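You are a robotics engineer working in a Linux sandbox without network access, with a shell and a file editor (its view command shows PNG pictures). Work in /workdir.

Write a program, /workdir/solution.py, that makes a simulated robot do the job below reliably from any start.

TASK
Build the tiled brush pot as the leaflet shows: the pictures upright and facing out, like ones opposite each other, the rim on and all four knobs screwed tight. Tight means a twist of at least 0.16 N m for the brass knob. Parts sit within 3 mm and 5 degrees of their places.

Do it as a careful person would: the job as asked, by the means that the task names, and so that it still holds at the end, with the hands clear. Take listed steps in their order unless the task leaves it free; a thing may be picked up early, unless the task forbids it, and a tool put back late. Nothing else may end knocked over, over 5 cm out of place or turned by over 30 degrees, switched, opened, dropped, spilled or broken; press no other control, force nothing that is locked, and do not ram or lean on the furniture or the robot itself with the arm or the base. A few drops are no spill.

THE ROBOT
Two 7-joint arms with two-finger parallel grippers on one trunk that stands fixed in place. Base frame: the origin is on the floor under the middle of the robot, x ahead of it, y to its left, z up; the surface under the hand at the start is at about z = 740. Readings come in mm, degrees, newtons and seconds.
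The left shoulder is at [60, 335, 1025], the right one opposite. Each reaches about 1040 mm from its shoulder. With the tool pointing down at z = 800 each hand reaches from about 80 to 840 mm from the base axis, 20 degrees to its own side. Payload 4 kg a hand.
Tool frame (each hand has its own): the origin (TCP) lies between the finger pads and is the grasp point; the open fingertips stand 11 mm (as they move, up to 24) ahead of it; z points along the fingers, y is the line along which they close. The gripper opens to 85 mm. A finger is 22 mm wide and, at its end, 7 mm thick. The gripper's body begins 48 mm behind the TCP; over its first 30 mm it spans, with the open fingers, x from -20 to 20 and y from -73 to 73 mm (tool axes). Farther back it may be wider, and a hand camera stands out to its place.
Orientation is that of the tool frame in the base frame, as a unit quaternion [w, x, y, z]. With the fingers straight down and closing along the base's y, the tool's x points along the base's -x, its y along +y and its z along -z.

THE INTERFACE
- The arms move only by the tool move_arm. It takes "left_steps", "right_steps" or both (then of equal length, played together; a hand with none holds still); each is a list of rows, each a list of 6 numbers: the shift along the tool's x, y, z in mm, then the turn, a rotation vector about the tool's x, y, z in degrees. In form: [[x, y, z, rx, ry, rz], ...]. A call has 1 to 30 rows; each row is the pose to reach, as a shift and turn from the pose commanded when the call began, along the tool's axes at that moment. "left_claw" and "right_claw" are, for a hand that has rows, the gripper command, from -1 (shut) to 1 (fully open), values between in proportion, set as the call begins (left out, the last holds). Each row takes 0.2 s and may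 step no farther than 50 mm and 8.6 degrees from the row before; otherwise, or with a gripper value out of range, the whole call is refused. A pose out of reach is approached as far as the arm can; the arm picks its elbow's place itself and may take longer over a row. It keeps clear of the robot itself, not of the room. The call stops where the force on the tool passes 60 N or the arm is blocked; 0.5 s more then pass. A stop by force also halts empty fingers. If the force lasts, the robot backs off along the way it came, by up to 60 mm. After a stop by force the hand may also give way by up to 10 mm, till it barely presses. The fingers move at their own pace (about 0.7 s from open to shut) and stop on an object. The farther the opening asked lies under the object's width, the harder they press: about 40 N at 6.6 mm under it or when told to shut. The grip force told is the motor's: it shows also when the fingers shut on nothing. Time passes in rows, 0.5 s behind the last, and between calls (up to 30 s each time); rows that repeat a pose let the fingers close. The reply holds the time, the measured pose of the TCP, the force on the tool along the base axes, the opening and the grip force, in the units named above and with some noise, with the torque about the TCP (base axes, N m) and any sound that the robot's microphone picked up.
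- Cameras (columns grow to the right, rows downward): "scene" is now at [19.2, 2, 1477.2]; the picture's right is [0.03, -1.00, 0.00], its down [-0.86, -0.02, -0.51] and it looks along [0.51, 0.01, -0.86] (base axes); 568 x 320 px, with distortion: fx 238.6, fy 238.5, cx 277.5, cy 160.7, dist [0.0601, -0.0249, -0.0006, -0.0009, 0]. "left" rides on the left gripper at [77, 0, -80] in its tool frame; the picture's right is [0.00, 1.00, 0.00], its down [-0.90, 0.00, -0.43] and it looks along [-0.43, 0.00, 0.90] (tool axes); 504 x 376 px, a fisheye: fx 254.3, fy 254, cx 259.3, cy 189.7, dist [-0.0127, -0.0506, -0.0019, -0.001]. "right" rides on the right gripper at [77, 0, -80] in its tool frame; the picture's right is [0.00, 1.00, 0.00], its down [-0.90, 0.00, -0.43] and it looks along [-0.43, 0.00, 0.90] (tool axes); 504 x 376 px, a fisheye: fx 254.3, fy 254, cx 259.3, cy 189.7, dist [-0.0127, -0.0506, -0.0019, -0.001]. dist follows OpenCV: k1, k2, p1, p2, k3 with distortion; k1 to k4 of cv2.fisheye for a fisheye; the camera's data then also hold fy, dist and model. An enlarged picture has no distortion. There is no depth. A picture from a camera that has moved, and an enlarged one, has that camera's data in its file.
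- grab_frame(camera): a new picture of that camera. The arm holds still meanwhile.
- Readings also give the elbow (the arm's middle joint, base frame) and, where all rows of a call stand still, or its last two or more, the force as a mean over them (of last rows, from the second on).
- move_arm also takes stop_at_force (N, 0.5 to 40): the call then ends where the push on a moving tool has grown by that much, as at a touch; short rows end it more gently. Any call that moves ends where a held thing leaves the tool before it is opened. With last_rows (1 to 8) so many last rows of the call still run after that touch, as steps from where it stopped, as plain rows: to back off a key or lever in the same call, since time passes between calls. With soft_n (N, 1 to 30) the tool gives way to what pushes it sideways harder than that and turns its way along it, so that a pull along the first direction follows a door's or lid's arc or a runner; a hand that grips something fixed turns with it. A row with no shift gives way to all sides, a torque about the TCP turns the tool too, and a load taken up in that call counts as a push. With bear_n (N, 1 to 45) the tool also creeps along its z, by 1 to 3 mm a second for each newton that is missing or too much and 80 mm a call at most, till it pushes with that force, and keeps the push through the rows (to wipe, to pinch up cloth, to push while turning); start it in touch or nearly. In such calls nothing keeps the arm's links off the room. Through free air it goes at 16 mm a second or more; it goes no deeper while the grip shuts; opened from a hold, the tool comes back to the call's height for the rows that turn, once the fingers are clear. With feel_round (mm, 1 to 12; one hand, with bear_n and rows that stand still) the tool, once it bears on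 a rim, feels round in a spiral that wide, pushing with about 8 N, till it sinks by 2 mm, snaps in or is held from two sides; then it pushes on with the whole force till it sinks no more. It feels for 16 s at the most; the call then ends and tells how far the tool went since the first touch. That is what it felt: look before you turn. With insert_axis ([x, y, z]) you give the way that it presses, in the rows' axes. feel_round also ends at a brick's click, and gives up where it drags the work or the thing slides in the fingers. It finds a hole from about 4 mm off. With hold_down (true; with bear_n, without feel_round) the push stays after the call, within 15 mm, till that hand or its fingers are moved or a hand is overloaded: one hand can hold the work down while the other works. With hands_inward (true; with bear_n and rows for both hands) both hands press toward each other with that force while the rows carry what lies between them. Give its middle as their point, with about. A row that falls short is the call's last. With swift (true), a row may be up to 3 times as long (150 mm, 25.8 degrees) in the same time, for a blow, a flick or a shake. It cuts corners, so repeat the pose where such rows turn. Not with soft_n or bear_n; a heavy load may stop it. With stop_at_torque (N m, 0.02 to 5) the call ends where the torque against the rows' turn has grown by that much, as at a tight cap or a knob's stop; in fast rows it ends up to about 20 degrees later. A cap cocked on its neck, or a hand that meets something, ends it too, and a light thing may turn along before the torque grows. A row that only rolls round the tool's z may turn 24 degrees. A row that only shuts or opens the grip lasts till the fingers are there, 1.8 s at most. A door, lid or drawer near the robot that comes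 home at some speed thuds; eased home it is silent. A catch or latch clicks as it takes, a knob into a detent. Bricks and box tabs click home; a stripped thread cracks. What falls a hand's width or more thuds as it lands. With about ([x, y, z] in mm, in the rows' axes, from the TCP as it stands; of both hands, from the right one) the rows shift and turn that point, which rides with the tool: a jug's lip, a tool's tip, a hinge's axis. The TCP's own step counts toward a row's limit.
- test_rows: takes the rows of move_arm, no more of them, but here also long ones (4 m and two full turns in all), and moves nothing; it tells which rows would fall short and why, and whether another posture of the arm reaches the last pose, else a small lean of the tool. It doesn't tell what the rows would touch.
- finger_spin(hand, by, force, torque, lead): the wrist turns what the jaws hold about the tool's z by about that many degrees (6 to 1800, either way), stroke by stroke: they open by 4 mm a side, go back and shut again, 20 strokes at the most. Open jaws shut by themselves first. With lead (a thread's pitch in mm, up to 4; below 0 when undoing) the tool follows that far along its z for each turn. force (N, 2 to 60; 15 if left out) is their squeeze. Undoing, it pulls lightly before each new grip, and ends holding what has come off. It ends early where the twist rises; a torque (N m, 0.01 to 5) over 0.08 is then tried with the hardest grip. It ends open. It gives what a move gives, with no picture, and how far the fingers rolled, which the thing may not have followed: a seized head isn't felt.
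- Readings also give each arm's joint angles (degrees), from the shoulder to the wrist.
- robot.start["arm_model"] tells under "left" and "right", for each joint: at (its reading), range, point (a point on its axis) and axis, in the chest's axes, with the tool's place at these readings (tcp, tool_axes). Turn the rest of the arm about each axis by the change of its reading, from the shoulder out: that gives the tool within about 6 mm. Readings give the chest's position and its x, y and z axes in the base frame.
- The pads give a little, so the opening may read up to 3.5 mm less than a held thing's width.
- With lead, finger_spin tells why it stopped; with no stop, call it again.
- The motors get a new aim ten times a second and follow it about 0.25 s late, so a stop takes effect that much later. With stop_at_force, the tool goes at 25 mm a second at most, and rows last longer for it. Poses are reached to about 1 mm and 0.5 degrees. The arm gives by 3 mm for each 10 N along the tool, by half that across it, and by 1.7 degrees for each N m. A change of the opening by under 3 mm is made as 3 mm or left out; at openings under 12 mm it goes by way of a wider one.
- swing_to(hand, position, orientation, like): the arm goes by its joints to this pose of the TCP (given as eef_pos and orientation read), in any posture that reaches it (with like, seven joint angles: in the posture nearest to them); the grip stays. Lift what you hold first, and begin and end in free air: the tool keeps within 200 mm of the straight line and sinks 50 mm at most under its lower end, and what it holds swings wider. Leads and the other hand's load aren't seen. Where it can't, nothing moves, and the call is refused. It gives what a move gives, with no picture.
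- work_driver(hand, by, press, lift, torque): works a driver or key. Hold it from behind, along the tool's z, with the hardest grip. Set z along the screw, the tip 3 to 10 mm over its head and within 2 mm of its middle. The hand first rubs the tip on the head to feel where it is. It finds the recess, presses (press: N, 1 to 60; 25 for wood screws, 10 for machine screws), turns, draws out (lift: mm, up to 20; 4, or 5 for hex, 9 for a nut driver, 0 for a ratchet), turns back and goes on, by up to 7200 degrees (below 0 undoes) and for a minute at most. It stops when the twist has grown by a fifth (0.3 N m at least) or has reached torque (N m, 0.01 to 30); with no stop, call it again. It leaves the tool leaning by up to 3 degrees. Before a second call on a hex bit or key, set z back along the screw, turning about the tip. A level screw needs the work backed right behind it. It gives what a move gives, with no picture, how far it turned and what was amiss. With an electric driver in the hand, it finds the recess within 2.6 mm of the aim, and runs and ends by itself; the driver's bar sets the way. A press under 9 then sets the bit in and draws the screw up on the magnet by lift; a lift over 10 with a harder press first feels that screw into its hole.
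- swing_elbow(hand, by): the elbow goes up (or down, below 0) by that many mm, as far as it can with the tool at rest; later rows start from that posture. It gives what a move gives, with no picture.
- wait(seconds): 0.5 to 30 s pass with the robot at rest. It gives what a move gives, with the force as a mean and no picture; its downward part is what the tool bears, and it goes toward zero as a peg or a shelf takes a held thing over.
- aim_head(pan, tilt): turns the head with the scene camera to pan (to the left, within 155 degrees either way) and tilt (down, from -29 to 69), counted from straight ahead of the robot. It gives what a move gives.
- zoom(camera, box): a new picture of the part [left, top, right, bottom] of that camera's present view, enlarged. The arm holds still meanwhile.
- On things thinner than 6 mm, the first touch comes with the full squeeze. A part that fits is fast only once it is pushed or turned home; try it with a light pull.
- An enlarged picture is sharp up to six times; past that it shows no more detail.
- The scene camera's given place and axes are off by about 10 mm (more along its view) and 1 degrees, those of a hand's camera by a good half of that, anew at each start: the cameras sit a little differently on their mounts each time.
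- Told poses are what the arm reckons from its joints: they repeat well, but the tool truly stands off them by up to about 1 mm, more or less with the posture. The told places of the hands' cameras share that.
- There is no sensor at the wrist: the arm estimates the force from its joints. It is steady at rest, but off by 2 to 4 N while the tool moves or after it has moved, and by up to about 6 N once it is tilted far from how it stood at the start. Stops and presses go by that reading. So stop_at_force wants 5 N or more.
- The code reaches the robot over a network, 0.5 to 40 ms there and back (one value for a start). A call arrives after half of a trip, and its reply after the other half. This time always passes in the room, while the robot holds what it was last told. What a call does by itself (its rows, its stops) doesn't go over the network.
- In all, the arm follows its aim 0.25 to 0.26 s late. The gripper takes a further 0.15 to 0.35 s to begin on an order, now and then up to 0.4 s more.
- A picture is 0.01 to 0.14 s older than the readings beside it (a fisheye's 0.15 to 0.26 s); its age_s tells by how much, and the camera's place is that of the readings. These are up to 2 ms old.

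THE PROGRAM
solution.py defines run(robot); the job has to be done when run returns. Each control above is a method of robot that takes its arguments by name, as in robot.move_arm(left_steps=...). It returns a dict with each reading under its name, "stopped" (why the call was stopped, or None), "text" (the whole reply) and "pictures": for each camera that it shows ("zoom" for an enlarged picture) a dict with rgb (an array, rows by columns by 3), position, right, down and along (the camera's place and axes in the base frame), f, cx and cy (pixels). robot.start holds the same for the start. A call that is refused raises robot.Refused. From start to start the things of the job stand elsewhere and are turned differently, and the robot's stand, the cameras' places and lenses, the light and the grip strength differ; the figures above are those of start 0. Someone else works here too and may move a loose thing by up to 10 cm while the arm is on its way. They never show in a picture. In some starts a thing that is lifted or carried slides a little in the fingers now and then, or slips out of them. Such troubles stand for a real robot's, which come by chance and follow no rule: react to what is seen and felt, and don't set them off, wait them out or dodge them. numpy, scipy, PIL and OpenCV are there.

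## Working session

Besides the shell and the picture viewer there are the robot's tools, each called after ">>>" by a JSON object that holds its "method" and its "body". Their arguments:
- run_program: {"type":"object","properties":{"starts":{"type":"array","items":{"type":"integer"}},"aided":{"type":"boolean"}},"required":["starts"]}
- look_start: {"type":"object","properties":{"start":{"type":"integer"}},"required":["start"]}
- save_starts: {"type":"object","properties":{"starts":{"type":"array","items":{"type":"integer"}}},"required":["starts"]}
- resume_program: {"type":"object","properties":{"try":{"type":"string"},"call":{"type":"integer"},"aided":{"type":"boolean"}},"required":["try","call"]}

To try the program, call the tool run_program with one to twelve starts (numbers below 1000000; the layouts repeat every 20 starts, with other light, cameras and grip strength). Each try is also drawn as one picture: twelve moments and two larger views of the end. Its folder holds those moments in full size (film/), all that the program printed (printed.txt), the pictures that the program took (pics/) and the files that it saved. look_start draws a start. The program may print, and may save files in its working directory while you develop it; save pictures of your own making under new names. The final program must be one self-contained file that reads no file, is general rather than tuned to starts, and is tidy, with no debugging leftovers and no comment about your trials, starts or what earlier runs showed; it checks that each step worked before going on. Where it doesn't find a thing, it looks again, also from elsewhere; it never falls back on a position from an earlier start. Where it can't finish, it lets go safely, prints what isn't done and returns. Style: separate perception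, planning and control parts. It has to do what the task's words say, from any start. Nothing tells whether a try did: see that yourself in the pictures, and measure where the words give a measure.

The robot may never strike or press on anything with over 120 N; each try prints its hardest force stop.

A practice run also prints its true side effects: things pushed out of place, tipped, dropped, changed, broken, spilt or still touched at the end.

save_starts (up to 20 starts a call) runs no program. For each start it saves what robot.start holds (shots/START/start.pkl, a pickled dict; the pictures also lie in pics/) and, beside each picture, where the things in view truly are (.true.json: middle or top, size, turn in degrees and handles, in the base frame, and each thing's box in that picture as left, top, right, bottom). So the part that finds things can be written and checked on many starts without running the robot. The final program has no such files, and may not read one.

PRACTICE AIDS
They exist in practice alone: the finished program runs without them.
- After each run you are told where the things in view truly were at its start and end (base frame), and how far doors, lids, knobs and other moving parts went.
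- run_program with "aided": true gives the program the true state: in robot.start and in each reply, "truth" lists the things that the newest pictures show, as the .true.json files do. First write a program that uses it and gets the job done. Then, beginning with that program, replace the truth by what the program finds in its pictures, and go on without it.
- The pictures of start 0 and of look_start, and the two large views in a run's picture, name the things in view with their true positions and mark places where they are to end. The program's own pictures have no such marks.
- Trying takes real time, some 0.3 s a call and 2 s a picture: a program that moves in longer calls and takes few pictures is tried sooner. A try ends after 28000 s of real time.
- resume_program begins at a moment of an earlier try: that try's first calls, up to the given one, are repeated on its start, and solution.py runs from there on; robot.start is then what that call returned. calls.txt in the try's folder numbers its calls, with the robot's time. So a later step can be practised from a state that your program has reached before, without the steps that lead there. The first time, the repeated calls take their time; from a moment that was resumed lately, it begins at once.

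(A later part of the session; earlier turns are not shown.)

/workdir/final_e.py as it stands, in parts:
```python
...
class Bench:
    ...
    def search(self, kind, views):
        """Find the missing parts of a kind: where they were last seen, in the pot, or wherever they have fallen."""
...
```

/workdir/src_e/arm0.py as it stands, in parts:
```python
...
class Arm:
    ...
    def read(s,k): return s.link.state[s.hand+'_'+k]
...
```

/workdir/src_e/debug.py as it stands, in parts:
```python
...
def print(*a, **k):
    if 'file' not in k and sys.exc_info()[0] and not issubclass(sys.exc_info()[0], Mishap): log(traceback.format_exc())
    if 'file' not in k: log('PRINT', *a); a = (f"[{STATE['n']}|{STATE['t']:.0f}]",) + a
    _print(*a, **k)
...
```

```bash
cd /workdir && R=runs/058_start114; sed -n '1,200p' $R/log.txt | grep -v "genexpr" | cut -c1-250
```

```text
[0|0] > take_stock 
[1|1911]       move_a l 8 {} [ 442.1  424.5 1084.6] F [-0.2 -0.3  3.3] w 38.1 g 0.0 j [-23  12 -12  86   2  82 157] Mz -0.04  
[3|1913]       move_a l 8 {} [ 611.8  373.3 1085.3] F [-0.3 -0.7  1. ] w 38.1 g 0.0 j [-10  35 -12  50   7  94 156] Mz -0.09  
[5|1916]       move_a l 10 {} [ 591.3  105.1 1085.7] F [-1.1 -0.6  1.5] w 38.1 g 0.0 j [ 15  40 -20  42  13  98 154] Mz 0.03  
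[7|1918]       move_a l 7 {} [ 432.1  103.9 1085.1] F [-1.2 -1.4  2.2] w 38.1 g 0.0 j [ 14  19 -24  77   8  85 153] Mz -0.05  
[9|1921]       move_a l 13 {} [ 420.2  540.1 1084. ] F [-0.6 -1.   1. ] w 38.1 g 0.0 j [-26  14   5  82  -1  83 142] Mz -0.14  
[10|1924]       move_a r 10 {} [ 442.3 -335.4 1085.7] F [ 0.7 -1.8 -0.1] w 38.1 g 0.0 j [-22  11 -26  87   5  82 155] Mz 0.26  
[12|1926]       move_a r 8 {} [ 612.5 -287.1 1084.1] F [ 0.1 -0.6  0.4] w 38.1 g 0.0 j [ -6  37 -26  50  15  95 151] Mz 0.11  
[14|1928]       move_a r 10 {} [ 592.6  -15.  1084.4] F [ 0.9 -2.   0.5] w 38.1 g 0.0 j [ 25  51 -27  22  22 108 154] Mz 0.13  
[16|1930]       move_a r 7 {} [ 432.1  -16.  1085.3] F [ 1.6 -0.8  0. ] w 38.1 g 0.0 j [ 20  28 -35  67  15  89 147] Mz 0.27  
[17|1930]   fit#0 match_near_first/follow_pot basex13 v0x8 s0.13 d[ 2.5  2.9 -0. ] r[-0.   0.   1.1] 
[17|1930]   fit#1 match_near_first/follow_pot basex13 v0x8 s0.13 d[ 2.5  3.1 -0.1] r[-0.   0.   1.4] 
[17|1930]   fit#2 follow_pot basex1 v0x8 s0.24 d[-0.3  3.8 -0.1] r[ 0.   0.  -0.3] 
[18|1939]       move_a r 10 {} [ 706.1 -193.  1085.7] F [ 0.5 -0.5  0.2] w 38.1 g 0.0 j [  8  54 -24  15  21 106 157] Mz 0.05  
[19|1941]       move_a r 9 {} [ 718.1 -190.3  945.5] F [-0.1 -0.3  0.7] w 38.1 g 0.0 j [  6  60 -24  28  20  93 154] Mz 0.1  
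[21|1944]       move_a r 14 {} [ 712.4 -164.6  944.4] F [ 0.4 -0.5  0. ] w 38.1 g 0.0 j [ 11  59 -12  28  11  92  75] Mz 0.21  
[23|1945]       move_a r 1 {} [ 712.5 -165.   959.7] F [ 1.  -0.8 -0.9] w 38.1 g 0.0 j [ 11  59 -12  25  11  95  75] Mz 0.24  
[24|1948]       move_a r 13 {} [ 812.7 -164.6  961.2] F [ 1.  -0.2  1. ] w 38.1 g 0.0 j [11 56 -3 35  2 68  0] Mz 0.11  
[25|1949]       move_a r 3 {} [ 813.1 -165.3  943.8] F [1.7 0.6 0.7] w 38.1 g 0.0 j [11 56 -3 36  2 66  0] Mz 0.1  
[27|1953]       move_a r 15 {} [ 715.8 -181.9  946.4] F [ 1.4 -0.6 -0.4] w 38.1 g 0.0 j [ 14  58   8  29  -6  92 -77] Mz 0.19  
[29|1956]       move_a r 12 {} [ 763.3 -190.   944.6] F [-0.6 -0.7  0.8] w 38.1 g 0.0 j [  11   58   12   30  -17   84 -136] Mz 0.14  
[30|1956]   fit#3 calibration basex1 v8x1 s0.06 d[ 3.7  1.1 -2. ] r[ 0.3 -0.7  2.5] vs truth [ 241.7 -232.9   -1.5] yaw 24.5
[30|1956]   fit#4 calibration basex1 v9x1 s0.13 d[ 5.5 10.3 -0.4] r[-0.4  0.4 -3.1] vs truth [ 243.5 -223.7    0.1] yaw 18.9
[30|1956]   fit#5 calibration basex1 v10x1 s0.00 d[0. 0. 0.] r[0. 0. 0.] vs truth [ 238.  -234.     0.5] yaw 22.0
[30|1956]   fit#6 calibration basex1 v11x1 s0.10 d[ 1.6 12.   1.1] r[ 0.1  0.5 -2.3] vs truth [ 239.6 -222.     1.6] yaw 19.7
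[30|1956]   fit#7 calibration basex1 v12x1 s0.18 d[2.5 9.4 2.4] r[ 0.1 -0.8 -4.2] vs truth [ 240.5 -224.6    2.9] yaw 17.8
[30|1956]   fit#8 calibration basex1 v8x1 s0.06 d[ 3.7  1.1 -2. ] r[ 0.3 -0.7  2.5] vs truth [ 241.7 -232.9   -1.5] yaw 24.5
[30|1956]   fit#9 calibration basex1 v9x1 s0.13 d[ 5.5 10.3 -0.4] r[-0.4  0.4 -3.1] vs truth [ 243.5 -223.7    0.1] yaw 18.9
[30|1956]   fit#10 calibration basex1 v10x1 s0.00 d[0. 0. 0.] r[0. 0. 0.] vs truth [ 238.  -234.     0.5] yaw 22.0
[30|1956]   fit#11 calibration basex1 v11x1 s0.10 d[ 1.6 12.   1.1] r[ 0.1  0.5 -2.3] vs truth [ 239.6 -222.     1.6] yaw 19.7
[30|1956]   fit#12 calibration basex1 v12x1 s0.18 d[2.5 9.4 2.4] r[ 0.1 -0.8 -4.2] vs truth [ 240.5 -224.6    2.9] yaw 17.8
[30|1956] PRINT calibration False
[31|1958]       move_a r 5 {} [ 720.3 -196.8 1085.8] F [ 1.9 -0.7 -0.5] w 38.1 g 0.0 j [  10   53   12   15  -17  103 -140] Mz 0.09  
[32|1962]       move_a r 18 {} [ 588.7 -367.  1084.6] F [ 0.5 -0.5 -0.4] w 38.1 g 0.0 j [-5 35 -1 49  0 99 -5] Mz 0.15  
[33|1966]       move_a r 17 {} [ 419.9 -540.2 1085.1] F [ 0.6 -0.5 -0.3] w 38.1 g 0.0 j [-45  15 -20  82   5  83 135] Mz 0.1  
[34|1970]       move_a l 17 {} [ 606.9  -37.  1084.1] F [-0.8 -0.1  0.7] w 38.1 g 0.0 j [ 31  53 -17  15  15 105 157] Mz 0.02  
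[35|1973]       move_a l 9 {} [616.6 -45.9 945.4] F [0.1 0.8 1.6] w 38.1 g 0.0 j [ 29  58 -18  30  15  91 156] Mz -0.12  
[37|1976]       move_a l 14 {} [603.5 -63.3 944.6] F [-1.2 -0.3  0.3] w 38.1 g 0.0 j [34 58 -6 30  6 91 77] Mz -0.02  
[39|1980]       move_a l 15 {} [ 706.6 -112.2  945.4] F [-2.2 -0.7  0.5] w 38.1 g 0.0 j [34 59  2 30 -3 69  1] Mz 0.13  
[41|1983]       move_a l 15 {} [612.  -51.5 944.7] F [-0.7 -0.8  2.8] w 38.1 g 0.0 j [ 37  57  12  31 -10  91 -76] Mz 0.05  
[43|1986]       move_a l 12 {} [654.3 -69.3 944.9] F [-0.4  1.2  0.7] w 38.1 g 0.0 j [  35   58   19   30  -23   84 -135] Mz -0.15  
[44|1986]   fit#13 calibration basex1 v13x1 s0.00 d[0. 0. 0.] r[0. 0. 0.] vs truth [ 238.  -234.     0.5] yaw 22.0
[44|1986]   fit#14 calibration basex1 v14x1 s0.12 d[ 5.9 10.5 -0.2] r[-0.   1.1 -6.1] vs truth [ 243.9 -223.5    0.3] yaw 15.9
[44|1986]   fit#15 calibration basex1 v15x1 s0.07 d[ 2.3 -1.   1.4] r[ 0.1  0.1 -0.1] vs truth [ 240.3 -235.     1.9] yaw 21.9
[44|1986]   fit#16 calibration basex1 v16x1 s0.13 d[ 7.5 -0.   3. ] r[ 0.1  0.3 -0.8] vs truth [ 245.5 -234.     3.5] yaw 21.2
[44|1986]   fit#17 calibration basex1 v17x1 s0.00 d[-3.3  5.5 -4.6] r[ 0.2 -0.2 -1.2] vs truth [ 234.7 -228.5   -4.1] yaw 20.8
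[44|1986]   fit#18 calibration basex1 v13x1 s0.00 d[0. 0. 0.] r[0. 0. 0.] vs truth [ 238.  -234.     0.5] yaw 22.0
[44|1986]   fit#19 calibration basex1 v14x1 s0.12 d[ 5.9 10.5 -0.2] r[-0.   1.1 -6.1] vs truth [ 243.9 -223.5    0.3] yaw 15.9
[44|1986]   fit#20 calibration basex1 v15x1 s0.07 d[ 2.3 -1.   1.4] r[ 0.1  0.1 -0.1] vs truth [ 240.3 -235.     1.9] yaw 21.9
[44|1986]   fit#21 calibration basex1 v16x1 s0.13 d[ 7.5 -0.   3. ] r[ 0.1  0.3 -0.8] vs truth [ 245.5 -234.     3.5] yaw 21.2
[44|1986]   fit#22 calibration basex1 v17x1 s0.00 d[-3.3  5.5 -4.6] r[ 0.2 -0.2 -1.2] vs truth [ 234.7 -228.5   -4.1] yaw 20.8
[44|1986] PRINT calibration False
[44|1986]   fit#23 take_stock standx1 v0x8 s0.17 d[ 1.1  0.1 -0.4] r[ 0.  -0.  -0.1] 
[44|1986]   fit#24 take_stock rackx1 v0x8 s0.17 d[-1.6  5.8 -0. ] r[0.  0.  0.1] 
[44|1986] > inspect 
[44|1986] < inspect 
[44|1986] > inspect 
[44|1986] < inspect 
[44|1986] > search ('post', 0)
[44|1986] < search 
[44|1986] > search ('tile', 0)
[44|1986] < search 
[44|1986] > search ('rim', 0)
[44|1986] < search 
[44|1986] > search ('knob', 1)
[44|1986]   fit#26 lying_flat knobx1 v0x8 s0.27 d[-4.9  1.3 -0.2] r[-0.  -0.   0.6] 
[44|1986] > examine knob None [508.3  25.6 866.1] tilt 0
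[45|1990]       move_a l 1 {} [654.1 -68.7 954.3] F [-0.8 -0.5  2. ] w 38.1 g 0.0 j [  35   58   19   28  -23   86 -136] Mz 0.0  
[46|1994]       move_a l 18 {} [579.2  56.2 956.5] F [-0.6 -1.4  2.4] w 38.1 g 0.0 j [ 27  45   0  53  -1  85 -10] Mz -0.03  
[47|1998]       move_a l 19 {} [506.8 175.4 955. ] F [-0.5 -1.6  0.4] w 38.1 g 0.0 j [  0  30 -29  88  15  66 101] Mz 0.1  
[49|2000]       move_a l 8 {} [519.9 -31.  955. ] F [-0.6 -0.2  1.8] w 38.1 g 0.0 j [ 24  45 -31  61  21  78  98] Mz 0.03  
[51|2003]       move_a l 10 {} [637.8 100.8 955.7] F [-1.4  0.2  0.8] w 38.1 g 0.0 j [ 13  49 -20  49  15  83  75] Mz 0.08  
[52|2003]   fit#77 recognise knobx1 v18x1 s0.50 d[-0.1 -0.5 -0.9] r[0.  0.  0.1] vs truth [ -1.1   6.6 -10.1] yaw -178.0
[52|2003]   fit#78 recognise knobx1 v19x1 s0.41 d[ 0.7  0.1 -0.3] r[ 0.2 -0.6  0.1] vs truth [-0.3  7.2 -9.5] yaw -178.0
[52|2003]   fit#79 recognise knobx1 v20x1 s0.39 d[-3.3 -2.3  0.9] r[ 0.  -1.3  0. ] vs truth [-4.3  4.8 -8.3] yaw -178.1
[52|2003] REC knob None [501.   31.1 868.8] tilt 3 [18, 19, 20] | truth ('brass knob', [502.0, 24.0, 878.0], 0, 171.0)
[52|2003] < examine True
[52|2003] < search 
[52|2003] < take_stock 
[52|2003] > do_step ('knob', None, [0])
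[52|2003] > pick ('right', 'knob', array([500.6,  30.8, 859.6]), 0, 'tilt', 15)
[53|2010]       move_a l 5 {} [ 636.6  100.5 1084.7] F [-1.1  0.6 -0.5] w 38.1 g 0.0 j [ 18  51 -19  20  15 109  79] Mz -0.06  
[54|2013]       move_a l 13 {} [ 419.3  539.4 1084.5] F [-0.9  0.1  0.4] w 38.1 g 0.0 j [-42  14 -16  82   4  82 136] Mz -0.14  
[55|2017]       move_a r 15 {} [ 501.5   30.3 1085.9] F [-0.2  0.5 -0.8] w 38.1 g 0.0 j [ 47  27  11  63  -1  77 -15] Mz 0.0  
[56|2020]       move_a r 9 {} [500.7  32.1 940.7] F [ 0.5 -2.6  0.6] w 38.1 g 0.0 j [ 49  32  12  83  -2  53 -15] Mz 0.25  | knob [  1.3  -8.1 -62.7] z869 y171 t0 base[-97.0]
[57|2020]   fit#80 match_near_first/locate knobx1 v21x1 s0.13 d[-3.8 -4.2  0.2] r[-0.  -0.  -0.1] vs truth [-4.8  2.9 -9. ] yaw -178.2
[57|2020]   fit#81 match_near_first/locate knobx1 v21x1 s0.24 d[-4.  -4.2 -0.3] r[ -0.5  -0.4 -10.7] vs truth [-5.   2.9 -9.5] yaw 171.2
[57|2020]   fit#82 pick/g knobx1 v21x1 s0.36 d[-0.2 -0.1 -0.7] r[-0.2 -0.2 -5.8] vs truth [ -5.2   2.8 -10.2] yaw 165.4
[57|2020]   fit#83 pick/g knobx1 v21x1 s0.36 d[-0.1 -0.1 -0.7] r[0.2 0.1 3.8] vs truth [ -5.1   2.8 -10.1] yaw 165.0
[57|2020]   fit#84 pick/g knobx1 v21x1 s0.18 d[-0.3  0.  -0.7] r[ 0.  -0.   0.2] vs truth [ -5.3   2.9 -10.2] yaw -178.7
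[58|2022]       move_a r 4 {} [496.3  27.1 927.1] F [ 0.2 -0.5  0.5] w 38.1 g 0.0 j [ 54  34  18  83  -2  54 -32] Mz 0.11  | knob [  5.7  -3.1 -49.1] z869 y171 t0 base[-97.0]
[59|2024]       move_a r 10 {'stop_at_force': 8.0} [496.5  28.1 893.4] F [ 0.2 -1.5  2.2] w 38.1 g 0.0 j [ 54  36  17  86  -2  48 -32] Mz 0.1 STOP | knob [  5.5  -4.1 -15.4] z869 y171 t0 base[-97.0]
[60|2026]       move_a r 3 {'stop_at_force': 8.0} [496.4  29.3 892.7] F [-0.8 -1.1  9.7] w 38.7 g 2.0 j [ 54  36  17  86  -3  48 -32] Mz 0.14  | knob [  5.6  -5.3 -14.7] z869 y171 t0 base[-97.0]
[61|2027]       move_a r 1 {'right_claw': -1.0} [496.4  25.8 894.5] F [-3.5 -4.5 15.2] w 21.1 g 31.0 j [ 54  36  17  86  -2  48 -33] Mz 0.03  | knob [  5.6  -0.8 -16.5] z869 y169 t0 base[-97.0]
[62|2028]       move_a r 5 {} [496.2  26.8 905.2] F [ 1.4  0.7 -6.5] w 20.8 g 30.0 j [ 54  36  17  85  -2  50 -33] Mz 0.16  | knob [  5.8  -0.8 -17.2] z878 y166 t4 base[-100.0]
[63|2028]   fit#85 near knobx1 v22x1 s0.45 d[-0.5  3.9 -0.9] r[ 1.7  1.3 -1.6] vs truth [ -5.7   2.9 -11.4] yaw 169.1
[63|2028]   fit#86 near knobx1 v22x1 s0.45 d[-0.5  3.9 -0.9] r[ 1.7  1.3 -1.6] vs truth [ -5.7   2.9 -11.4] yaw 169.1
[63|2028]   fit#87 near knobx1 v22x1 s0.33 d[-3.3  3.9 -3.2] r[ 3.7  2.1 -1. ] vs truth [ -8.5   2.9 -18.7] yaw 169.9
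[63|2028]   fit#88 near knobx1 v22x1 s0.44 d[-0.4  3.9 -1. ] r[ 0.4  0.5 -0.3] vs truth [ -5.7   2.8 -11.4] yaw 170.4
[63|2028] < pick True
[63|2028] > mount 
[64|2029]       move_a r 1 {} [495.9  26.  920. ] F [-0.4 -1.7 -7.1] w 20.8 g 30.0 j [ 55  35  18  83  -2  53 -33] Mz 0.1  | knob [  6.1   0.  -18. ] z890 y164 t11 base[-102.0]
[65|2031]       move_a r 6 {} [653.9 -76.9 920.5] F [-1.3 -0.2 -6.2] w 20.8 g 31.0 j [ 39  43  22  69  -6  56 -36] Mz 0.26  | knob [  7.1  -2.1 -18.5] z890 y143 t13 base[-121.0]
[66|2032]       move_a r 1 {} [653.6 -75.6 960.5] F [-0.1 -1.6 -6.3] w 20.8 g 30.0 j [ 39  42  23  64  -6  62 -36] Mz 0.13  | knob [  6.4  -2.4 -22.5] z921 y133 t39 base[-121.0]
[67|2033]       move_a r 4 {} [ 731.9 -142.   955.5] F [-0.9  0.6 -6. ] w 20.8 g 31.0 j [ 27  49  21  50  -8  68 -28] Mz 0.18  | knob [  6.1  -2.  -23.5] z915 y134 t51 base[-116.0]
[68|2034]       move_a r 3 {} [ 734.4 -145.1  954.1] F [-0.7 -3.7  5.6] w 20.8 g 31.0 j [ 27  49  21  51  -8  67 -28] Mz 0.08  | knob [  6.6  -1.9 -23.1] z914 y134 t52 base[-116.0]
[68|2034] PRINT Looking again: the right arm did not arrive: out of reach.
[68|2034] > put_down 
[69|2034]   fit#89 near knobx1 v23x1 s0.33 d[-0.8  0.4 -6.6] r[ 0.9  3.  -0.1] vs truth [ -4.    5.3 -10.8] yaw -179.4
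[69|2034]   fit#90 near knobx1 v23x1 s0.30 d[ 0.3  4.2 -7.6] r[3.9 0.2 0.8] vs truth [ -4.1   5.4 -11. ] yaw -178.3
[69|2034]   fit#91 near knobx1 v23x1 s0.28 d[-0.   4.4 -3.3] r[ 4.2 -0.8  0.9] vs truth [ -4.4   5.5 -11.7] yaw -178.2
[69|2034]   fit#92 near knobx1 v23x1 s0.29 d[-0.4  0.4 -5.6] r[ 0.2  0.5 -0. ] vs truth [-3.6  5.3 -9.8] yaw -179.4
[70|2034]    ! test_rows ['every row is in reach']
[71|2037]       move_a r 7 {} [541.9 -41.5 947.3] F [ 2.1 -0.4 -5.4] w 20.3 g 31.0 j [ 47  30  19  86  -2  50 -29] Mz 0.17  | knob [  8.1  -0.5 -25.3] z908 y156 t21 base[-106.0]
[72|2038]       move_a r 9 {} [542.6 -41.6 895.4] F [  2.3   0.6 -12.1] w 20.8 g 31.0 j [ 47  33  18  93  -3  39 -30] Mz 0.08 STOP | knob [  6.4  -0.4 -16.4] z870 y160 t0 base[-106.0]
[72|2038]    ! move_arm ['stops so far: 1, the hardest at 136 N', 'stopped in row 6 (right hand): the force on the tool passed its limit at 136 N (the readings are from after the stop); the commanded pose is now the measured one']
[72|2038] PRINT Looking again: the right arm did not arrive: stopped in row 6 (right hand): the force on the tool passed its limit at 136 N (the readings are from after the stop); the commanded pose is now the measured one.
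[72|2038] > put_down 
[73|2038]   fit#93 near knobx1 v24x1 s0.41 d[-1.7 -0.9  7.1] r[-1.2  0.5 -0. ] vs truth [ -4.    5.1 -12.4] yaw 171.4
[73|2038]   fit#94 near knobx1 v24x1 s0.37 d[-2.2  3.4  0.7] r[ 0.7  1.7 -0.5] vs truth [ -4.1   5.2 -12.4] yaw 171.1
[73|2038]   fit#95 near knobx1 v24x1 s0.33 d[-3.9  3.2 -0.4] r[ 1.  -0.3 -0.3] vs truth [ -5.8   4.9 -18.5] yaw 171.3
[73|2038]   fit#96 near knobx1 v24x1 s0.31 d[-3.1 -1.1  1.6] r[-0.2  0.4 -0. ] vs truth [ -5.5   4.9 -17.8] yaw 171.4
[74|2038]    ! test_rows ['every row is in reach']
[75|2039]       move_a r 1 {} [543.8 -42.8 900.4] F [-4.5 -1.8 -2. ] w 20.8 g 31.0 j [ 46  33  18  92  -3  40 -29] Mz 0.22  | knob [  7.2  -0.2 -16.4] z874 y160 t3 base[-106.0]
[75|2039]    ! move_arm ['stops so far: 1, the hardest at 136 N']
[76|2040]       move_a r 7 {} [540.5 -42.5 894.2] F [-5.9 -3.2  0.9] w 20.8 g 31.0 j [ 47  33  18  94  -2  38 -30] Mz 0.07 STOP | knob [  6.5  -0.5 -16.2] z869 y159 t0 base[-106.0]
[76|2040]    ! move_arm ['stops so far: 2, the hardest at 136 N', 'stopped in row 4 (right hand): the force on the tool passed its limit at 98 N (the readings are from after the stop); the commanded pose is now the measured one']
[76|2040] PRINT Looking again: the right arm did not arrive: stopped in row 4 (right hand): the force on the tool passed its limit at 98 N (the readings are from after the stop); the commanded pose is now the measured one.
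[76|2040] > put_down 
[77|2040]   fit#97 near knobx1 v25x1 s0.34 d[ 0.1  1.1 -8.1] r[ 0.  -1.7  0. ] vs truth [ -5.8   5.4 -17.7] yaw 172.3
[77|2040]   fit#98 near knobx1 v25x1 s0.21 d[1.3 2.5 0.8] r[1.1 0.5 0.2] vs truth [-2.5  3.5 -9.5] yaw 172.7
[77|2040]   fit#99 near knobx1 v25x1 s0.30 d[-2.1  4.5 -2.8] r[ 2.  -1.1 -0. ] vs truth [ -5.9   5.5 -18.1] yaw 172.5
[77|2040]   fit#100 near knobx1 v25x1 s0.37 d[ 1.6  1.2 -2.5] r[ 0.1 -0.2 -0. ] vs truth [ -4.4   5.5 -12.1] yaw 172.3
[78|2040]    ! test_rows ['every row is in reach']
[79|2042]       move_a r 1 {} [544.3 -42.2 895.7] F [-8.4 -3.   4.8] w 20.8 g 30.0 j [ 46  33  17  93  -3  39 -29] Mz 0.25  | knob [  6.7   0.2 -16.7] z870 y160 t1 base[-106.0]
[79|2042]    ! move_arm ['stops so far: 2, the hardest at 136 N']
[80|2043]       move_a r 7 {} [541.4 -43.  894.3] F [-6.2 -4.9  3.3] w 20.8 g 30.0 j [ 47  33  17  93  -3  39 -30] Mz 0.05 STOP | knob [  6.6   0.  -16.3] z869 y159 t0 base[-106.0]
[80|2043]    ! move_arm ['stops so far: 3, the hardest at 136 N', 'stopped in row 4 (right hand): the force on the tool passed its limit at 95 N (the readings are from after the stop); the commanded pose is now the measured one']
[80|2043] PRINT Looking again: the right arm did not arrive: stopped in row 4 (right hand): the force on the tool passed its limit at 95 N (the readings are from after the stop); the commanded pose is now the measured one.
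[80|2043] > put_down 
[81|2043]   fit#101 near knobx1 v26x1 s0.35 d[-2.2 -0.  -5.6] r[-0.3 -1.2 -0.4] vs truth [ -6.8   5.  -17.6] yaw 172.0
[81|2043]   fit#102 near knobx1 v26x1 s0.30 d[-2.8  4.6 -7.5] r[ 1.6 -1.3 -0. ] vs truth [ -6.8   5.1 -17.7] yaw 172.6
[81|2043]   fit#103 near knobx1 v26x1 s0.29 d[-2.8  4.7 -2.6] r[ 2.2 -1.3  0. ] vs truth [ -6.9   5.1 -17.9] yaw 172.7
[81|2043]   fit#104 near knobx1 v26x1 s0.36 d[-0.6  0.1  0.3] r[-0. -0. -0.] vs truth [ -5.2   5.2 -11.8] yaw 172.4
[82|2043]    ! test_rows ['every row is in reach']
[83|2044]       move_a r 1 {} [545.5 -42.5 894.5] F [-5.6 -1.3  3. ] w 20.8 g 30.0 j [ 46  34  17  92  -3  39 -29] Mz 0.09  | knob [  6.5   0.5 -16.5] z869 y159 t0 base[-106.0]
[83|2044]    ! move_arm ['stops so far: 3, the hardest at 136 N']
[84|2045]       move_a r 7 {} [544.  -43.2 894.4] F [-5.3 -4.6  2. ] w 20.8 g 30.0 j [ 46  33  17  93  -2  39 -30] Mz 0.13 STOP | knob [  6.    0.2 -16.4] z869 y159 t0 base[-106.0]
[84|2045]    ! move_arm ['stops so far: 4, the hardest at 136 N', 'stopped in row 4 (right hand): the force on the tool passed its limit at 95 N (the readings are from after the stop); the commanded pose is now the measured one']
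```

View /workdir/runs/058_start114/film.png

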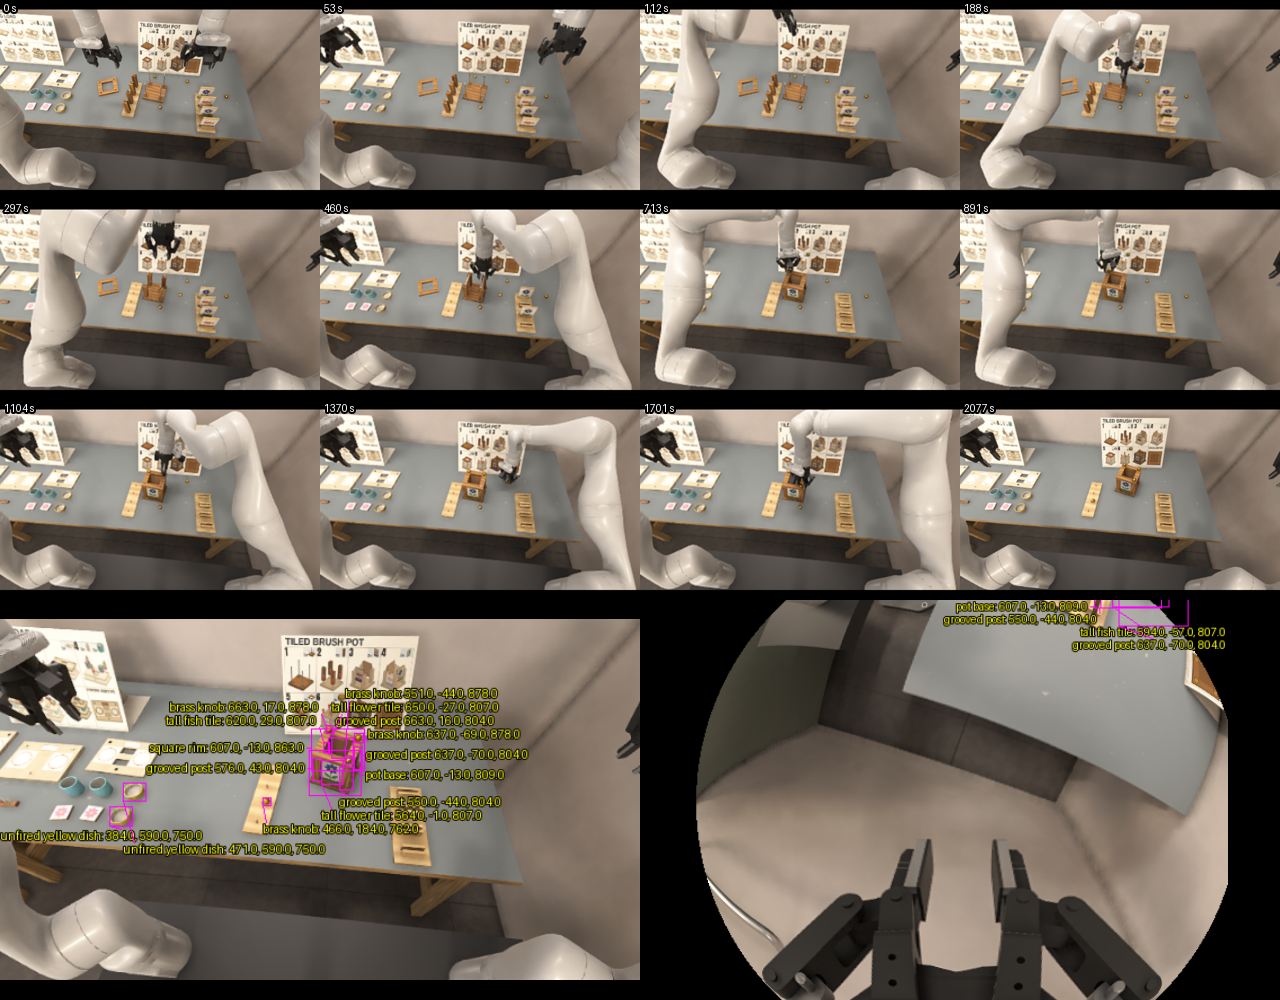

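```bash
cd /workdir && cat src/strays.py | sed -n '1,252p'; grep -n "def calibration" -A45 src/edges.py src/survey.py
```

```text
# ======================================================================================
# Perception, 3: finding parts that have fallen, however they lie
# ======================================================================================

ANY_POSE = (3.0, 3.0, 3.0, 3.0, 3.0, 3.0)
NEARLY = (1.0, 1.0, 1.0, 1.0, 1.0, 1.0)
SIZES = {'post': (24.0, 24.0, POST_HEIGHT), 'tile': (74.5, 7.0, TILE_HEIGHT - 0.5), 'rim': (120.0, 120.0, RIM_HEIGHT)}
DIRECTIONS = 12


class Sketch:
    """The straight lines in a view, and how near each pixel is to one of each direction."""

    def __init__(self, view):
        self.view = view
        tones = np.log(cv2.GaussianBlur(view.image, (0, 0), 0.8) + 15)
        layers = (100 * tones.mean(2) - 280, 120 * (tones[..., 0] - tones[..., 2]) + 100)
        found = [cv2.createLineSegmentDetector().detect(np.clip(layer, 0, 255).astype(np.uint8))[0] for layer in layers]
        lines = np.concatenate([np.zeros((0, 2, 2))] + [np.reshape(some, (-1, 2, 2)) for some in found if some is not None])
        spans = lines[:, 1] - lines[:, 0]
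        self.nearness = np.zeros((DIRECTIONS, *view.image.shape[:2]), np.float32)
        for direction in range(DIRECTIONS):
            canvas = np.ones(view.image.shape[:2], np.uint8)
            alike = np.abs(wrap(self.direction(spans) - direction, DIRECTIONS)) < 1
            cv2.polylines(canvas, list(np.rint(lines[alike]).astype(np.int32)), False, 0)
            self.nearness[direction] = np.exp(-0.5 * (cv2.distanceTransform(canvas, cv2.DIST_L2, 3) / 2.5) ** 2)
        long = lines[np.linalg.norm(spans, axis=1) > 25]
        self.rays = np.dstack([(long - view.centre) / view.focal, np.ones((len(long), 2))]) @ view.camera[:3, :3].T

    @staticmethod
    def direction(spans):
        return np.arctan2(spans[..., 1], spans[..., 0]) * DIRECTIONS / np.pi

    def evidence(self, points, tangents):
        """For an edge through each point: above zero if a line is there, below if none is, zero outside the picture."""
        pixels, inside = self.view.project(points)
        directions = np.rint(self.direction(self.view.project(points + tangents)[0] - pixels)).astype(int) % DIRECTIONS
        columns, rows = np.moveaxis(np.rint(pixels * inside[..., None]).astype(int), -1, 0)
        return (self.nearness[directions, rows, columns] - 0.3) * inside

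    def crossings(self, other):
        """Both ends of every line in space that a line here and a line in the other view could show."""
        planes = np.cross(other.rays[:, 0], other.rays[:, 1])
        depths = (planes @ (other.view.eye - self.view.eye))[:, None] / (np.einsum('aek,bk->abe', self.rays, planes) + 1e-9)
        ends = self.view.eye + depths[..., None] * self.rays[:, None]
        sights = unit(ends.mean(2) - other.view.eye)
        spread = np.einsum('bk,bk->b', *unit(other.rays).swapaxes(0, 1))
        between = np.all(np.einsum('abk,bek->abe', sights, unit(other.rays)) > spread[:, None], axis=2)
        length = np.linalg.norm(ends[:, :, 1] - ends[:, :, 0], axis=2)
        heights = ends[..., 2] - TABLE_Z
        fits = between & (length > 30) & (length < 130) & np.all((heights > -4) & (heights < 230), axis=2)
        return np.nonzero(fits)[0], ends[fits]


def unexplained_edges(sketches, known):
    """Both ends of the straight edges in space that several views show and that belong to nothing known."""
    solids, edges = Solids(known), []
    for sketch in sketches:
        lines, ends = map(np.concatenate, zip(*(sketch.crossings(other) for other in sketches if other is not sketch)))
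        spans = ends[:, 1:] - ends[:, :1]
        points = ends[:, :1] + np.linspace(0.1, 0.9, 6)[:, None] * spans
        scores = sum(other.evidence(points, unit(spans)).mean(1) for other in sketches)
        for line in np.unique(lines):
            best = np.argmax(np.where(lines == line, scores, -np.inf))
            is_plain = scores[best] > 1.2 and ends[best, :, 2].mean() > TABLE_Z + 1.5
            if is_plain and max(solids.clearance(point[None]) for point in points[best]) > 3:
                edges.append((scores[best], ends[best]))
    distinct = []
    for _, ends in sorted(edges, key=lambda edge: -edge[0]):
        if all(min(np.abs(ends - other).max(), np.abs(ends[::-1] - other).max()) > 5 for other in distinct):
            distinct.append(ends)
    return distinct[:150]


def boxes_on(edge, size):
    """Poses of a box that has a corner at an end of the edge and one of its own long edges along it."""
    poses = []
    for (start, end), axis in itertools.product((edge, edge[::-1]), {size.index(length) for length in size if length > 70}):
        along = unit(end - start)
        across = unit(np.cross(along, (0.31, 0.52, 0.8)))
        frame = np.roll(np.column_stack([along, across, np.cross(along, across)]), axis, axis=1)
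        poses += [pose(start, turn(along * roll) @ frame) @ pose((size[0] / 2, size[1] / 2, 0)) for roll in range(0, 360, 8)]
    return poses


def guess_boxes(kind, views, known):
    """Box-like parts that the views suggest, the likeliest first, each with a plain shape."""
    size = SIZES[kind]
    coarse, fine = (plain_shape(size[0] / 2, size[1] / 2, size[2], spacing) for spacing in (20.0, 4.0))
    sketches = [Sketch(view) for view in views]
    poses = np.reshape([boxes_on(edge, size) for edge in unexplained_edges(sketches, known)], (-1, 4, 4))
    points = np.einsum('nij,pj->npi', poses[:, :3, :3], coarse.points) + poses[:, None, :3, 3]
    lowest = points[..., 2].min(1)
    possible = (lowest > TABLE_Z - 5) & (lowest < TABLE_Z + ROD_TIP)
    poses, points = poses[possible], points[possible]
    tangents = np.einsum('nij,pj->npi', poses[:, :3, :3], coarse.tangents)
    scores = np.zeros(len(poses))
    for sketch in sketches:
        sight = np.einsum('nji,nj->ni', poses[:, :3, :3], sketch.view.eye - poses[:, :3, 3])[:, None] - coarse.points
        facing = (np.einsum('pfk,npk->npf', coarse.faces, sight) > 0).any(2)
        scores += (sketch.evidence(points, tangents) * facing).mean(1)
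    solids, guesses = Solids(known), []
    for i in np.argsort(-scores)[:3000]:
        part = Part(kind, poses[i], fine)
        distances = np.array([np.linalg.norm(part.middle - other.middle) for other in guesses])
        if np.all(distances > 8) and np.sum(distances < 60) < 3 and solids.clearance(points[i]) > -3.5:
            guesses.append(part)
        if len(guesses) == 14:
            break
    fits = sorted((fitted(part, views, ANY_POSE, known) for part in guesses), key=lambda fit: -fit[0])
    return [part for clearness, part in fits if clearness > 0.25]


def brass_in(view):
    """Which pixels look like brass, a purer yellow than any wood."""
    tones = np.log(cv2.GaussianBlur(view.image, (0, 0), 1.0) + 6)
    red, green, blue = np.moveaxis(tones, 2, 0)
    return ((2 * green - red - blue > 0.55) & (red - green > -0.03)).astype(np.uint8)


def guess_knobs(views, known):
    """Knobs, taken to stand upright, where several views show a spot of brass; the likeliest first."""
    masks, rays = [brass_in(view) for view in views], []
    for view, mask in zip(views, masks):
        _, _, sizes, middles = cv2.connectedComponentsWithStats(cv2.morphologyEx(mask, cv2.MORPH_OPEN, np.ones((3, 3))))
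        sights = np.c_[(middles - view.centre) / view.focal, np.ones(len(middles))] @ view.camera[:3, :3].T
        rays += [(view.eye, unit(sight)) for sight in sights[1:][sizes[1:, cv2.CC_STAT_AREA] > 20]]
    spots = []
    for (eye, sight), (other_eye, other_sight) in itertools.combinations(rays, 2):
        if sight @ other_sight < 0.985:
            (depth, _), (miss,), _, _ = np.linalg.lstsq(np.c_[sight, -other_sight], other_eye - eye, rcond=None)
            spot = eye + depth * sight
            if miss < 5 ** 2 and TABLE_Z + 3 < spot[2] < TABLE_Z + ROD_TIP + 20:
                spots.append(spot)
    inner, outer = (np.c_[polygon(radius, 12), np.zeros(12)] for radius in (6, 18))
    solids, knobs = Solids(known), []

    def evidence(spot):
        shown = [(view.sample(spot + np.array([inner, outer]), mask).mean(1), view.shows(spot + inner, known).mean())
                 for view, mask in zip(views, masks)]
        return sum((inside - outside - 0.25) * share for (inside, outside), share in shown)

    scored = [(evidence(spot), spot) for spot in spots if solids.clearance(spot[None]) > 4]
    for score, spot in sorted(scored, key=lambda pair: -pair[0]):
        if score > 0.5 and all(np.linalg.norm(spot - knob.middle) > 16 for knob in knobs):
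            knobs.append(Part('knob', pose(spot - UP * 9.5)))
    return knobs


def guess_strays(kind, views, known):
    guesses = guess_knobs(views, known) if kind == 'knob' else guess_boxes(kind, views, known)
    return [part for part in guesses if 230 < part.middle[0] < 920 and abs(part.middle[1]) < 760]


def still_there(parts, views, known):
    """Those of the parts that the views suggest to be about where they were."""
    fits = [fitted(part, views, ANY_POSE, known) for part in parts]
    return [part for clearness, part in fits if clearness > 0.2]


def guess_seated(kind, places, base, views, known):
    """Parts that the views suggest in the pot's free places; a post may have come down on its rod turned any way."""
    yaws = (0, 30, 60) if kind == 'post' else (0,)
    fits = [best_fit([Part(kind, base.pose @ seats(kind, place)[0] @ upright(0, 0, 4 * bool(yaw), yaw)) for yaw in yaws],
                     views, ANY_POSE, known) for place in places]
    return [part for clearness, part in sorted(fits, key=lambda fit: -fit[0]) if clearness > 0.2]


def fitted(part, views, slack, others):
    """How clearly the views show the part near its pose, and the part as they show it."""
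    seen = match([part], views, slack, others)
    return seen.support, part.at(seen.motion @ part.pose)


def best_fit(parts, views, slack, others):
    return max((fitted(part, views, slack, others) for part in parts), key=lambda fit: fit[0])


def turned_about_middle(part, vector):
    middle = pose((0, 0, part.shape.boxes[:, 1, 2].max() / 2))
    return part.at(part.pose @ middle @ pose(rotation=turn(vector)) @ inverse(middle))


def recognise_post(guess, views, others):
    post = Part('post', guess.pose)
    post = best_fit([turned_about_middle(post, UP * yaw) for yaw in range(0, 360, 90)], views, NEARLY, others)[1]
    ways = [post, turned_about_middle(post, 180 * unit(np.array([1.0, 1.0, 0.0])))]
    return max(ways, key=lambda way: support([Part('post', way.pose, SHAPES['post ends'])], views, others))


def yellow_stripe(tile, views, others):
    """How much yellower than its middle the top of the tile's -y face looks."""
    x, z = np.meshgrid(np.linspace(-33, 33, 23), (95.5, 84, 70, 55))
    points = transform(tile.pose, np.dstack([x, np.full(x.shape, -3.6), z]))
    stripes = [0.0]
    for view in views:
        shown = view.shows(points.reshape(-1, 3), others).reshape(x.shape)
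        if unit(view.eye - tile.middle) @ tile.pose[:3, 1] < -0.12 and shown.mean(1).min() > 0.2:
            tones = np.log(view.sample(points) + 4)
            yellow = tones[..., :2].min(2) - tones[..., 2]
            stripes.append(np.median(yellow[0][shown[0]]) - np.median(yellow[1:][shown[1:]]))
    return max(stripes)


def recognise_tile(guess, views, others):
    """A tile that hides its picture is taken to have it underneath, with its top towards the robot."""
    tile = fitted(Part('tile', guess.pose), views, NEARLY, others)[1]
    ways = [turned_about_middle(tile, vector) for vector in np.r_[np.zeros((1, 3)), 180 * np.eye(3)]]
    tile = max(ways, key=lambda way: yellow_stripe(way, views, others))
    if yellow_stripe(tile, views, others) > 0.3:
        tile.picture = picture_on(tile, views, others)
        return tile
    return max(ways, key=lambda way: way.pose[2, 1] + way.pose[2, 2] - 0.2 * way.pose[0, 2])


def recognise_rim(guess, views, others):
    rim = Part('rim', guess.pose)
    return fitted(rim if rim.pose[2, 2] > 0 else turned_about_middle(rim, (180, 0, 0)), views, NEARLY, others)[1]


def bore_evidence(knob, views, others):
    """1 if the views that face the knob's foot show a dark hole in it, -1 if they show none, 0 if none faces it."""
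    rings = transform(knob.pose, [np.c_[polygon(radius, 12), np.zeros(12)] for radius in (1.2, 5.2)])
    facing = [view for view in views if unit(view.eye - knob.middle) @ knob.pose[:3, 2] < -0.3
              and view.shows(rings[0], others).all()]
    tones = [np.median(np.log(view.sample(rings).mean(2) + 4), axis=1) for view in facing]
    return np.sign(np.median([outer - inner for inner, outer in tones]) - 0.5) if tones else 0


def recognise_knob(guess, views, others):
    """Tries the knob's axis in every direction, then its flats; its bore tells its foot from its dome."""
    nearer = [knob for knob in guess_knobs(views, others) if np.linalg.norm(knob.middle - guess.middle) < 15]
    knob = Part('knob', pose(nearer[0].pose[:3, 3] if nearer else guess.middle - UP * 9.5))
    ways = [turned_about_middle(knob, turn(UP * heading) @ (tilt, 0, 0))
            for tilt, count in ((0, 1), (35, 6), (65, 9), (90, 12), (125, 9), (155, 6), (180, 1))
            for heading in np.arange(count) * 360 / count]
    knob = best_fit(ways, views, (1.5, 1.5, 1.5, 12, 12, 8), others)[1]
    fits = [best_fit([turned_about_middle(way, UP * yaw) for yaw in (0, -10, 10)], views, (1, 1, 1, 4, 4, 4), others)
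            for way in (knob, turned_about_middle(knob, (180, 0, 0)))]
    return max(fits, key=lambda fit: fit[0] + 0.2 * bore_evidence(fit[1], views, others))[1]


def recognise(guess, views, others):
    """The part that close views show near a guess, with its pose and which way round it is; or None."""
    if guess.kind != 'knob':
        guess = fitted(guess, views, ANY_POSE, others)[1]
    recognisers = {'post': recognise_post, 'tile': recognise_tile, 'rim': recognise_rim, 'knob': recognise_knob}
    part = recognisers[guess.kind](guess, views, others)
    clearness = np.median([fitted(part, [view], NEARLY, others)[0] for view in views])
    return part if clearness > 0.33 else None
src/edges.py:272:def calibration(views, base, others):
src/edges.py-273-    """A camera's error and the true pose of the base, from views all round it; None if they do not agree.
src/edges.py-274-
src/edges.py-275-    What the first views tell of the error helps to find the base in the others.
src/edges.py-276-    """
src/edges.py-277-    error, misfit, poses = np.eye(4), np.inf, {}
src/edges.py-278-    for view in views + views:
src/edges.py-279-        corrected = replace(view, camera=view.camera @ error)
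src/edges.py-280-        seen = match([base], [corrected], ANY_WAY, others)
src/edges.py-281-        poses.pop(view, None)
src/edges.py-282-        if seen.found:
src/edges.py-283-            poses[view] = view.camera @ inverse(corrected.camera) @ seen.motion @ base.pose
src/edges.py-284-            error, base_pose, misfit = camera_error(list(poses), list(poses.values()))
src/edges.py-285-            base = base.at(base_pose)
src/edges.py-286-    return (error, base.pose) if len(poses) >= len(views) - 1 and misfit < 1.5 else None
```

```bash
cd /workdir && sed -n '1,110p' src/survey.py; grep -n "^UNMOVED\|^ON_TABLE\|^ANY_WAY\|^ON_ROD\|^IN_HOLDER\|def match_near_first\|def found" -A3 src/edges.py | head -60
```

```text
# ======================================================================================
# Perception, 2: finding things on the table
# ======================================================================================

CELL = 2.0
MAP_X, MAP_Y = np.meshgrid(np.arange(200, 940, CELL), np.arange(-700, 700, CELL), indexing='ij')

# A footprint: its half sizes, those of its window, and the turn after which it looks the same
FOOTPRINTS = {
    'base': ((64, 64), None, 90), 'rim': ((60, 60), (35, 35), 90), 'knob': ((7, 7), None, 1),
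    'stand': ((35, 125), None, 180), 'rack': ((47.5, 125), None, 180),
}


class TableMap:
    """The table from above. Only what several views agree on is kept, so tall things do not smear."""

    def __init__(self, views, others=()):
        cells = np.dstack([MAP_X, MAP_Y, np.full(MAP_X.shape, TABLE_Z + 8)])
        warmth, light = zip(*(self.layers(view, cells, others) for view in views))
        self.warmth = self.agreed(warmth)
        self.wood = np.clip((self.warmth - 0.15) / 0.2, 0, 1)
        self.paper = np.clip((self.agreed(np.maximum(np.add(light, 0.05), warmth)) - 0.15) / 0.2, 0, 1)  # blank or printed

    @staticmethod
    def layers(view, cells, others):
        """How much redder and how much lighter than the bare table each cell looks."""
        coarse = cells[::5, ::5]
        shown = view.shows(coarse.reshape(-1, 3), others).reshape(coarse.shape[:2])
        shown = ndimage.binary_erosion(shown, border_value=1).repeat(5, 0).repeat(5, 1)
        colour = np.log(view.sample(cells) + 4)
        warmth, light = colour[..., 0] - colour[..., 2], colour.mean(2)
        middle = shown & (MAP_X > 340) & (MAP_X < 700) & (np.abs(MAP_Y) < 480)
        if not middle.any():
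            return np.full(shown.shape, np.inf), np.full(shown.shape, np.inf)
        warmth -= np.percentile(warmth[middle], 35)
        light -= np.median(light[middle & (np.abs(warmth) < 0.08)])
        return np.where(shown, warmth, np.inf), np.where(shown, light, np.inf)

    @staticmethod
    def agreed(layers):
        """The lower quartile over the views that show a cell."""
        rank = np.isfinite(layers).sum(0) // 4
        values = np.take_along_axis(np.sort(layers, axis=0), rank[None], axis=0)[0]
        return np.where(np.isfinite(values), values, 0).astype(np.float32)

    @staticmethod
    def best_place(layer, pattern, size, yaws):
        """Where a pattern, a function that says what is inside and outside it, fits the layer best."""
        steps = np.arange(-size, size + 1, CELL)
        x, y = np.meshgrid(steps, steps, indexing='ij')
        best = (-np.inf, None)
        for yaw in yaws:
            cos, sin = np.cos(np.radians(yaw)), np.sin(np.radians(yaw))
            inside, outside = pattern(cos * x + sin * y, cos * y - sin * x)
            kernel = (inside / inside.sum() - outside / outside.sum()).astype(np.float32)
            scores = cv2.filter2D(layer, -1, kernel, borderType=cv2.BORDER_CONSTANT)
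            cell = np.unravel_index(np.argmax(scores), scores.shape)
            if scores[cell] > best[0]:
                best = (scores[cell], upright(MAP_X[cell], MAP_Y[cell], TABLE_Z, yaw))
        return best

    def take(self, kind):
        """The best wood-coloured footprint of this kind, if there is one; it is then rubbed out."""
        (half_x, half_y), window, period = FOOTPRINTS[kind]
        gap = 9 if kind == 'knob' else 2

        def pattern(x, y):
            beyond = np.maximum(np.abs(x) - half_x, np.abs(y) - half_y)
            hollow = (np.abs(x) < window[0]) & (np.abs(y) < window[1]) if window else np.zeros(x.shape, bool)
            return (beyond < 0) & ~hollow, ((beyond > gap) & (beyond < gap + 10)) | hollow

        size = 2 * round(np.hypot(half_x + gap + 10, half_y + gap + 10) / 2)
        score, place = self.best_place(self.wood, pattern, size, np.arange(0, period, 3))
        return self.rub_out(Part(kind, place), 5) if score > 0.55 else None

    def take_knobs(self, count):
        knobs = []
        for _ in range(count + 4):
            knob = self.take('knob')
            if knob is None or len(knobs) == count:
                break
            if self.warmth[np.hypot(MAP_X - knob.pose[0, 3], MAP_Y - knob.pose[1, 3]) < 8].mean() > 0.5:
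                knobs.append(knob)
        return knobs

    def take_leaflet(self):
        """The tent card, by the long bright foot that it turns to the robot."""
        def pattern(x, y):
            span = np.abs(y) < 210
            beside = (np.abs(y) > 214) & (np.abs(y) < 240) & (x > 0) & (x < 30)
            return span & (x > 0) & (x < 30), (span & (x < -4) & (x > -24)) | beside

        score, place = self.best_place(self.paper, pattern, 244, np.arange(-30, 31, 2))
        return self.rub_out(Part('leaflet', place), 8) if score > 0.5 else None

    def without(self, parts):
        for part in parts:
            self.rub_out(part, 5)
        return self

    def rub_out(self, part, margin):
        low, high = part.shape.boxes[:, 0].min(0) - margin, part.shape.boxes[:, 1].max(0) + margin
        cells = transform(inverse(part.pose), np.dstack([MAP_X, MAP_Y, np.full(MAP_X.shape, TABLE_Z + 8)]))
        covered = np.all((cells > low) & (cells < high), axis=2)
        self.wood[covered] = self.paper[covered] = 0
        return part

8:ON_TABLE = (6.0, 6.0, 0.7, 0.1, 0.1, 4.0)
9:UNMOVED = (2.0, 2.0, 0.7, 0.1, 0.1, 1.0)
10:IN_HOLDER = (4.0, 4.0, 1.0, 1.0, 1.0, 4.0)
11-IN_FINGERS = (1.2, 1.0, 3.0, 0.5, 0.7, 0.7)
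12-SLIPPED = (3.0, 1.0, 7.0, 2.0, 3.0, 1.5)
13:ON_ROD = (1.5, 1.5, 2.0, 2.0, 2.0, 4.0)
14:ANY_WAY = (6.0, 6.0, 5.0, 1.0, 1.0, 3.0)
15-
16-# Brightness and two colour differences; wood and table often differ only in colour
17-CONTRASTS = np.array([[0.3, 0.5, 0.2], [0.8, 0.0, -0.8], [0.4, -0.8, 0.4]])
--
135:    def found(self):
136-        return self.support > 0.25
137-
138-
--
241:def match_near_first(parts, views, slacks, others=(), frame=None):
242-    return clearest(match(parts, views, slack, others, frame) for slack in slacks)
243-
244-
```

```bash
cd /workdir && cat > t77.py <<'EOF'
import glob,re,collections
rows=[]
for f in sorted(glob.glob('runs/0[2-5]*/log.txt')):
    L=open(f).read().split('\n')
    for i,l in enumerate(L):
        m=re.search(r'follow_pot basex1 v(\d+)x([2-9]) s([\d.]+)',l)
        if m:
            p=re.search(r'basex(\d+) v\d+x\d s([\d.]+) d\[([^\]]*)\]',L[i-1])
            if p and int(p.group(1))>1: rows.append((float(p.group(2)),float(m.group(3)),int(p.group(1)),f[5:-8],m.group(1),m.group(2),p.group(3)))
rows.sort(); print(len(rows)); [print(r) for r in rows[:25]]
print(collections.Counter((r[3]) for r in rows))
EOF
python t77.py
```

```text
37
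(0.0, 0.0, 8, '042_start74', '149', '4', '0. 0. 0.')
(0.0, 0.0, 8, '042_start74', '154', '4', '0. 0. 0.')
(0.02, 0.05, 6, '042_start74', '57', '4', ' -0.9 -12.2  -0. ')
(0.02, 0.08, 8, '042_start74', '149', '4', ' 3.8 -3.4  0. ')
(0.02, 0.08, 8, '042_start74', '163', '8', '-12.1  -2.3  -0. ')
(0.02, 0.16, 8, '042_start74', '154', '4', ' 0.7  8.4 -0. ')
(0.04, 0.06, 8, '042_start74', '144', '4', '-16.5   3.    0. ')
(0.07, 0.03, 8, '041_start76', '101', '4', '-14.6   1.7  -0. ')
(0.07, 0.04, 8, '042_start76', '126', '4', '-10.3   2.5   0.1')
(0.07, 0.13, 8, '042_start74', '163', '8', ' 1.  -0.9  0. ')
(0.07, 0.15, 8, '042_start74', '144', '4', '15.5 -4.9 -0. ')
(0.07, 0.18, 8, '042_start74', '204', '8', '4.8 0.3 0.1')
(0.08, 0.19, 8, '042_start74', '204', '8', ' 6.7 -1.4  0.1')
(0.09, 0.25, 8, '042_start74', '260', '8', '1.2 6.3 0. ')
(0.13, 0.19, 8, '042_start74', '260', '8', ' 6.4 -0.4  0.1')
(0.13, 0.24, 13, '058_start114', '0', '8', ' 2.5  3.1 -0.1')
(0.15, 0.3, 8, '042_start74', '307', '8', '1.6 4.3 0. ')
(0.35, 0.45, 8, '042_start76', '126', '4', '0.  0.8 0. ')
(0.36, 0.44, 8, '041_start76', '101', '4', '-0.4 -0.6 -0.1')
(0.39, 0.38, 8, '042_start76', '155', '8', '-1.9  1.  -0.4')
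(0.39, 0.42, 6, '042_start74', '97', '8', '-0.3 -0.7 -0.1')
(0.39, 0.42, 8, '042_start73', '117', '8', '-1.   0.6 -0.1')
(0.39, 0.44, 6, '042_start74', '69', '8', '-1.3 -0.6 -0. ')
(0.42, 0.42, 6, '042_start77', '64', '8', '-1.3 -0.5  0. ')
(0.43, 0.41, 8, '041_start76', '129', '8', '-0.6 -0.4 -0.4')
Counter({'042_start74': 17, '042_start76': 5, '041_start76': 4, '042_start73': 2, '042_start77': 2, '041_start71': 2, '040_start76': 2, '058_start114': 1, '041_start77': 1, '053_start76': 1})
```

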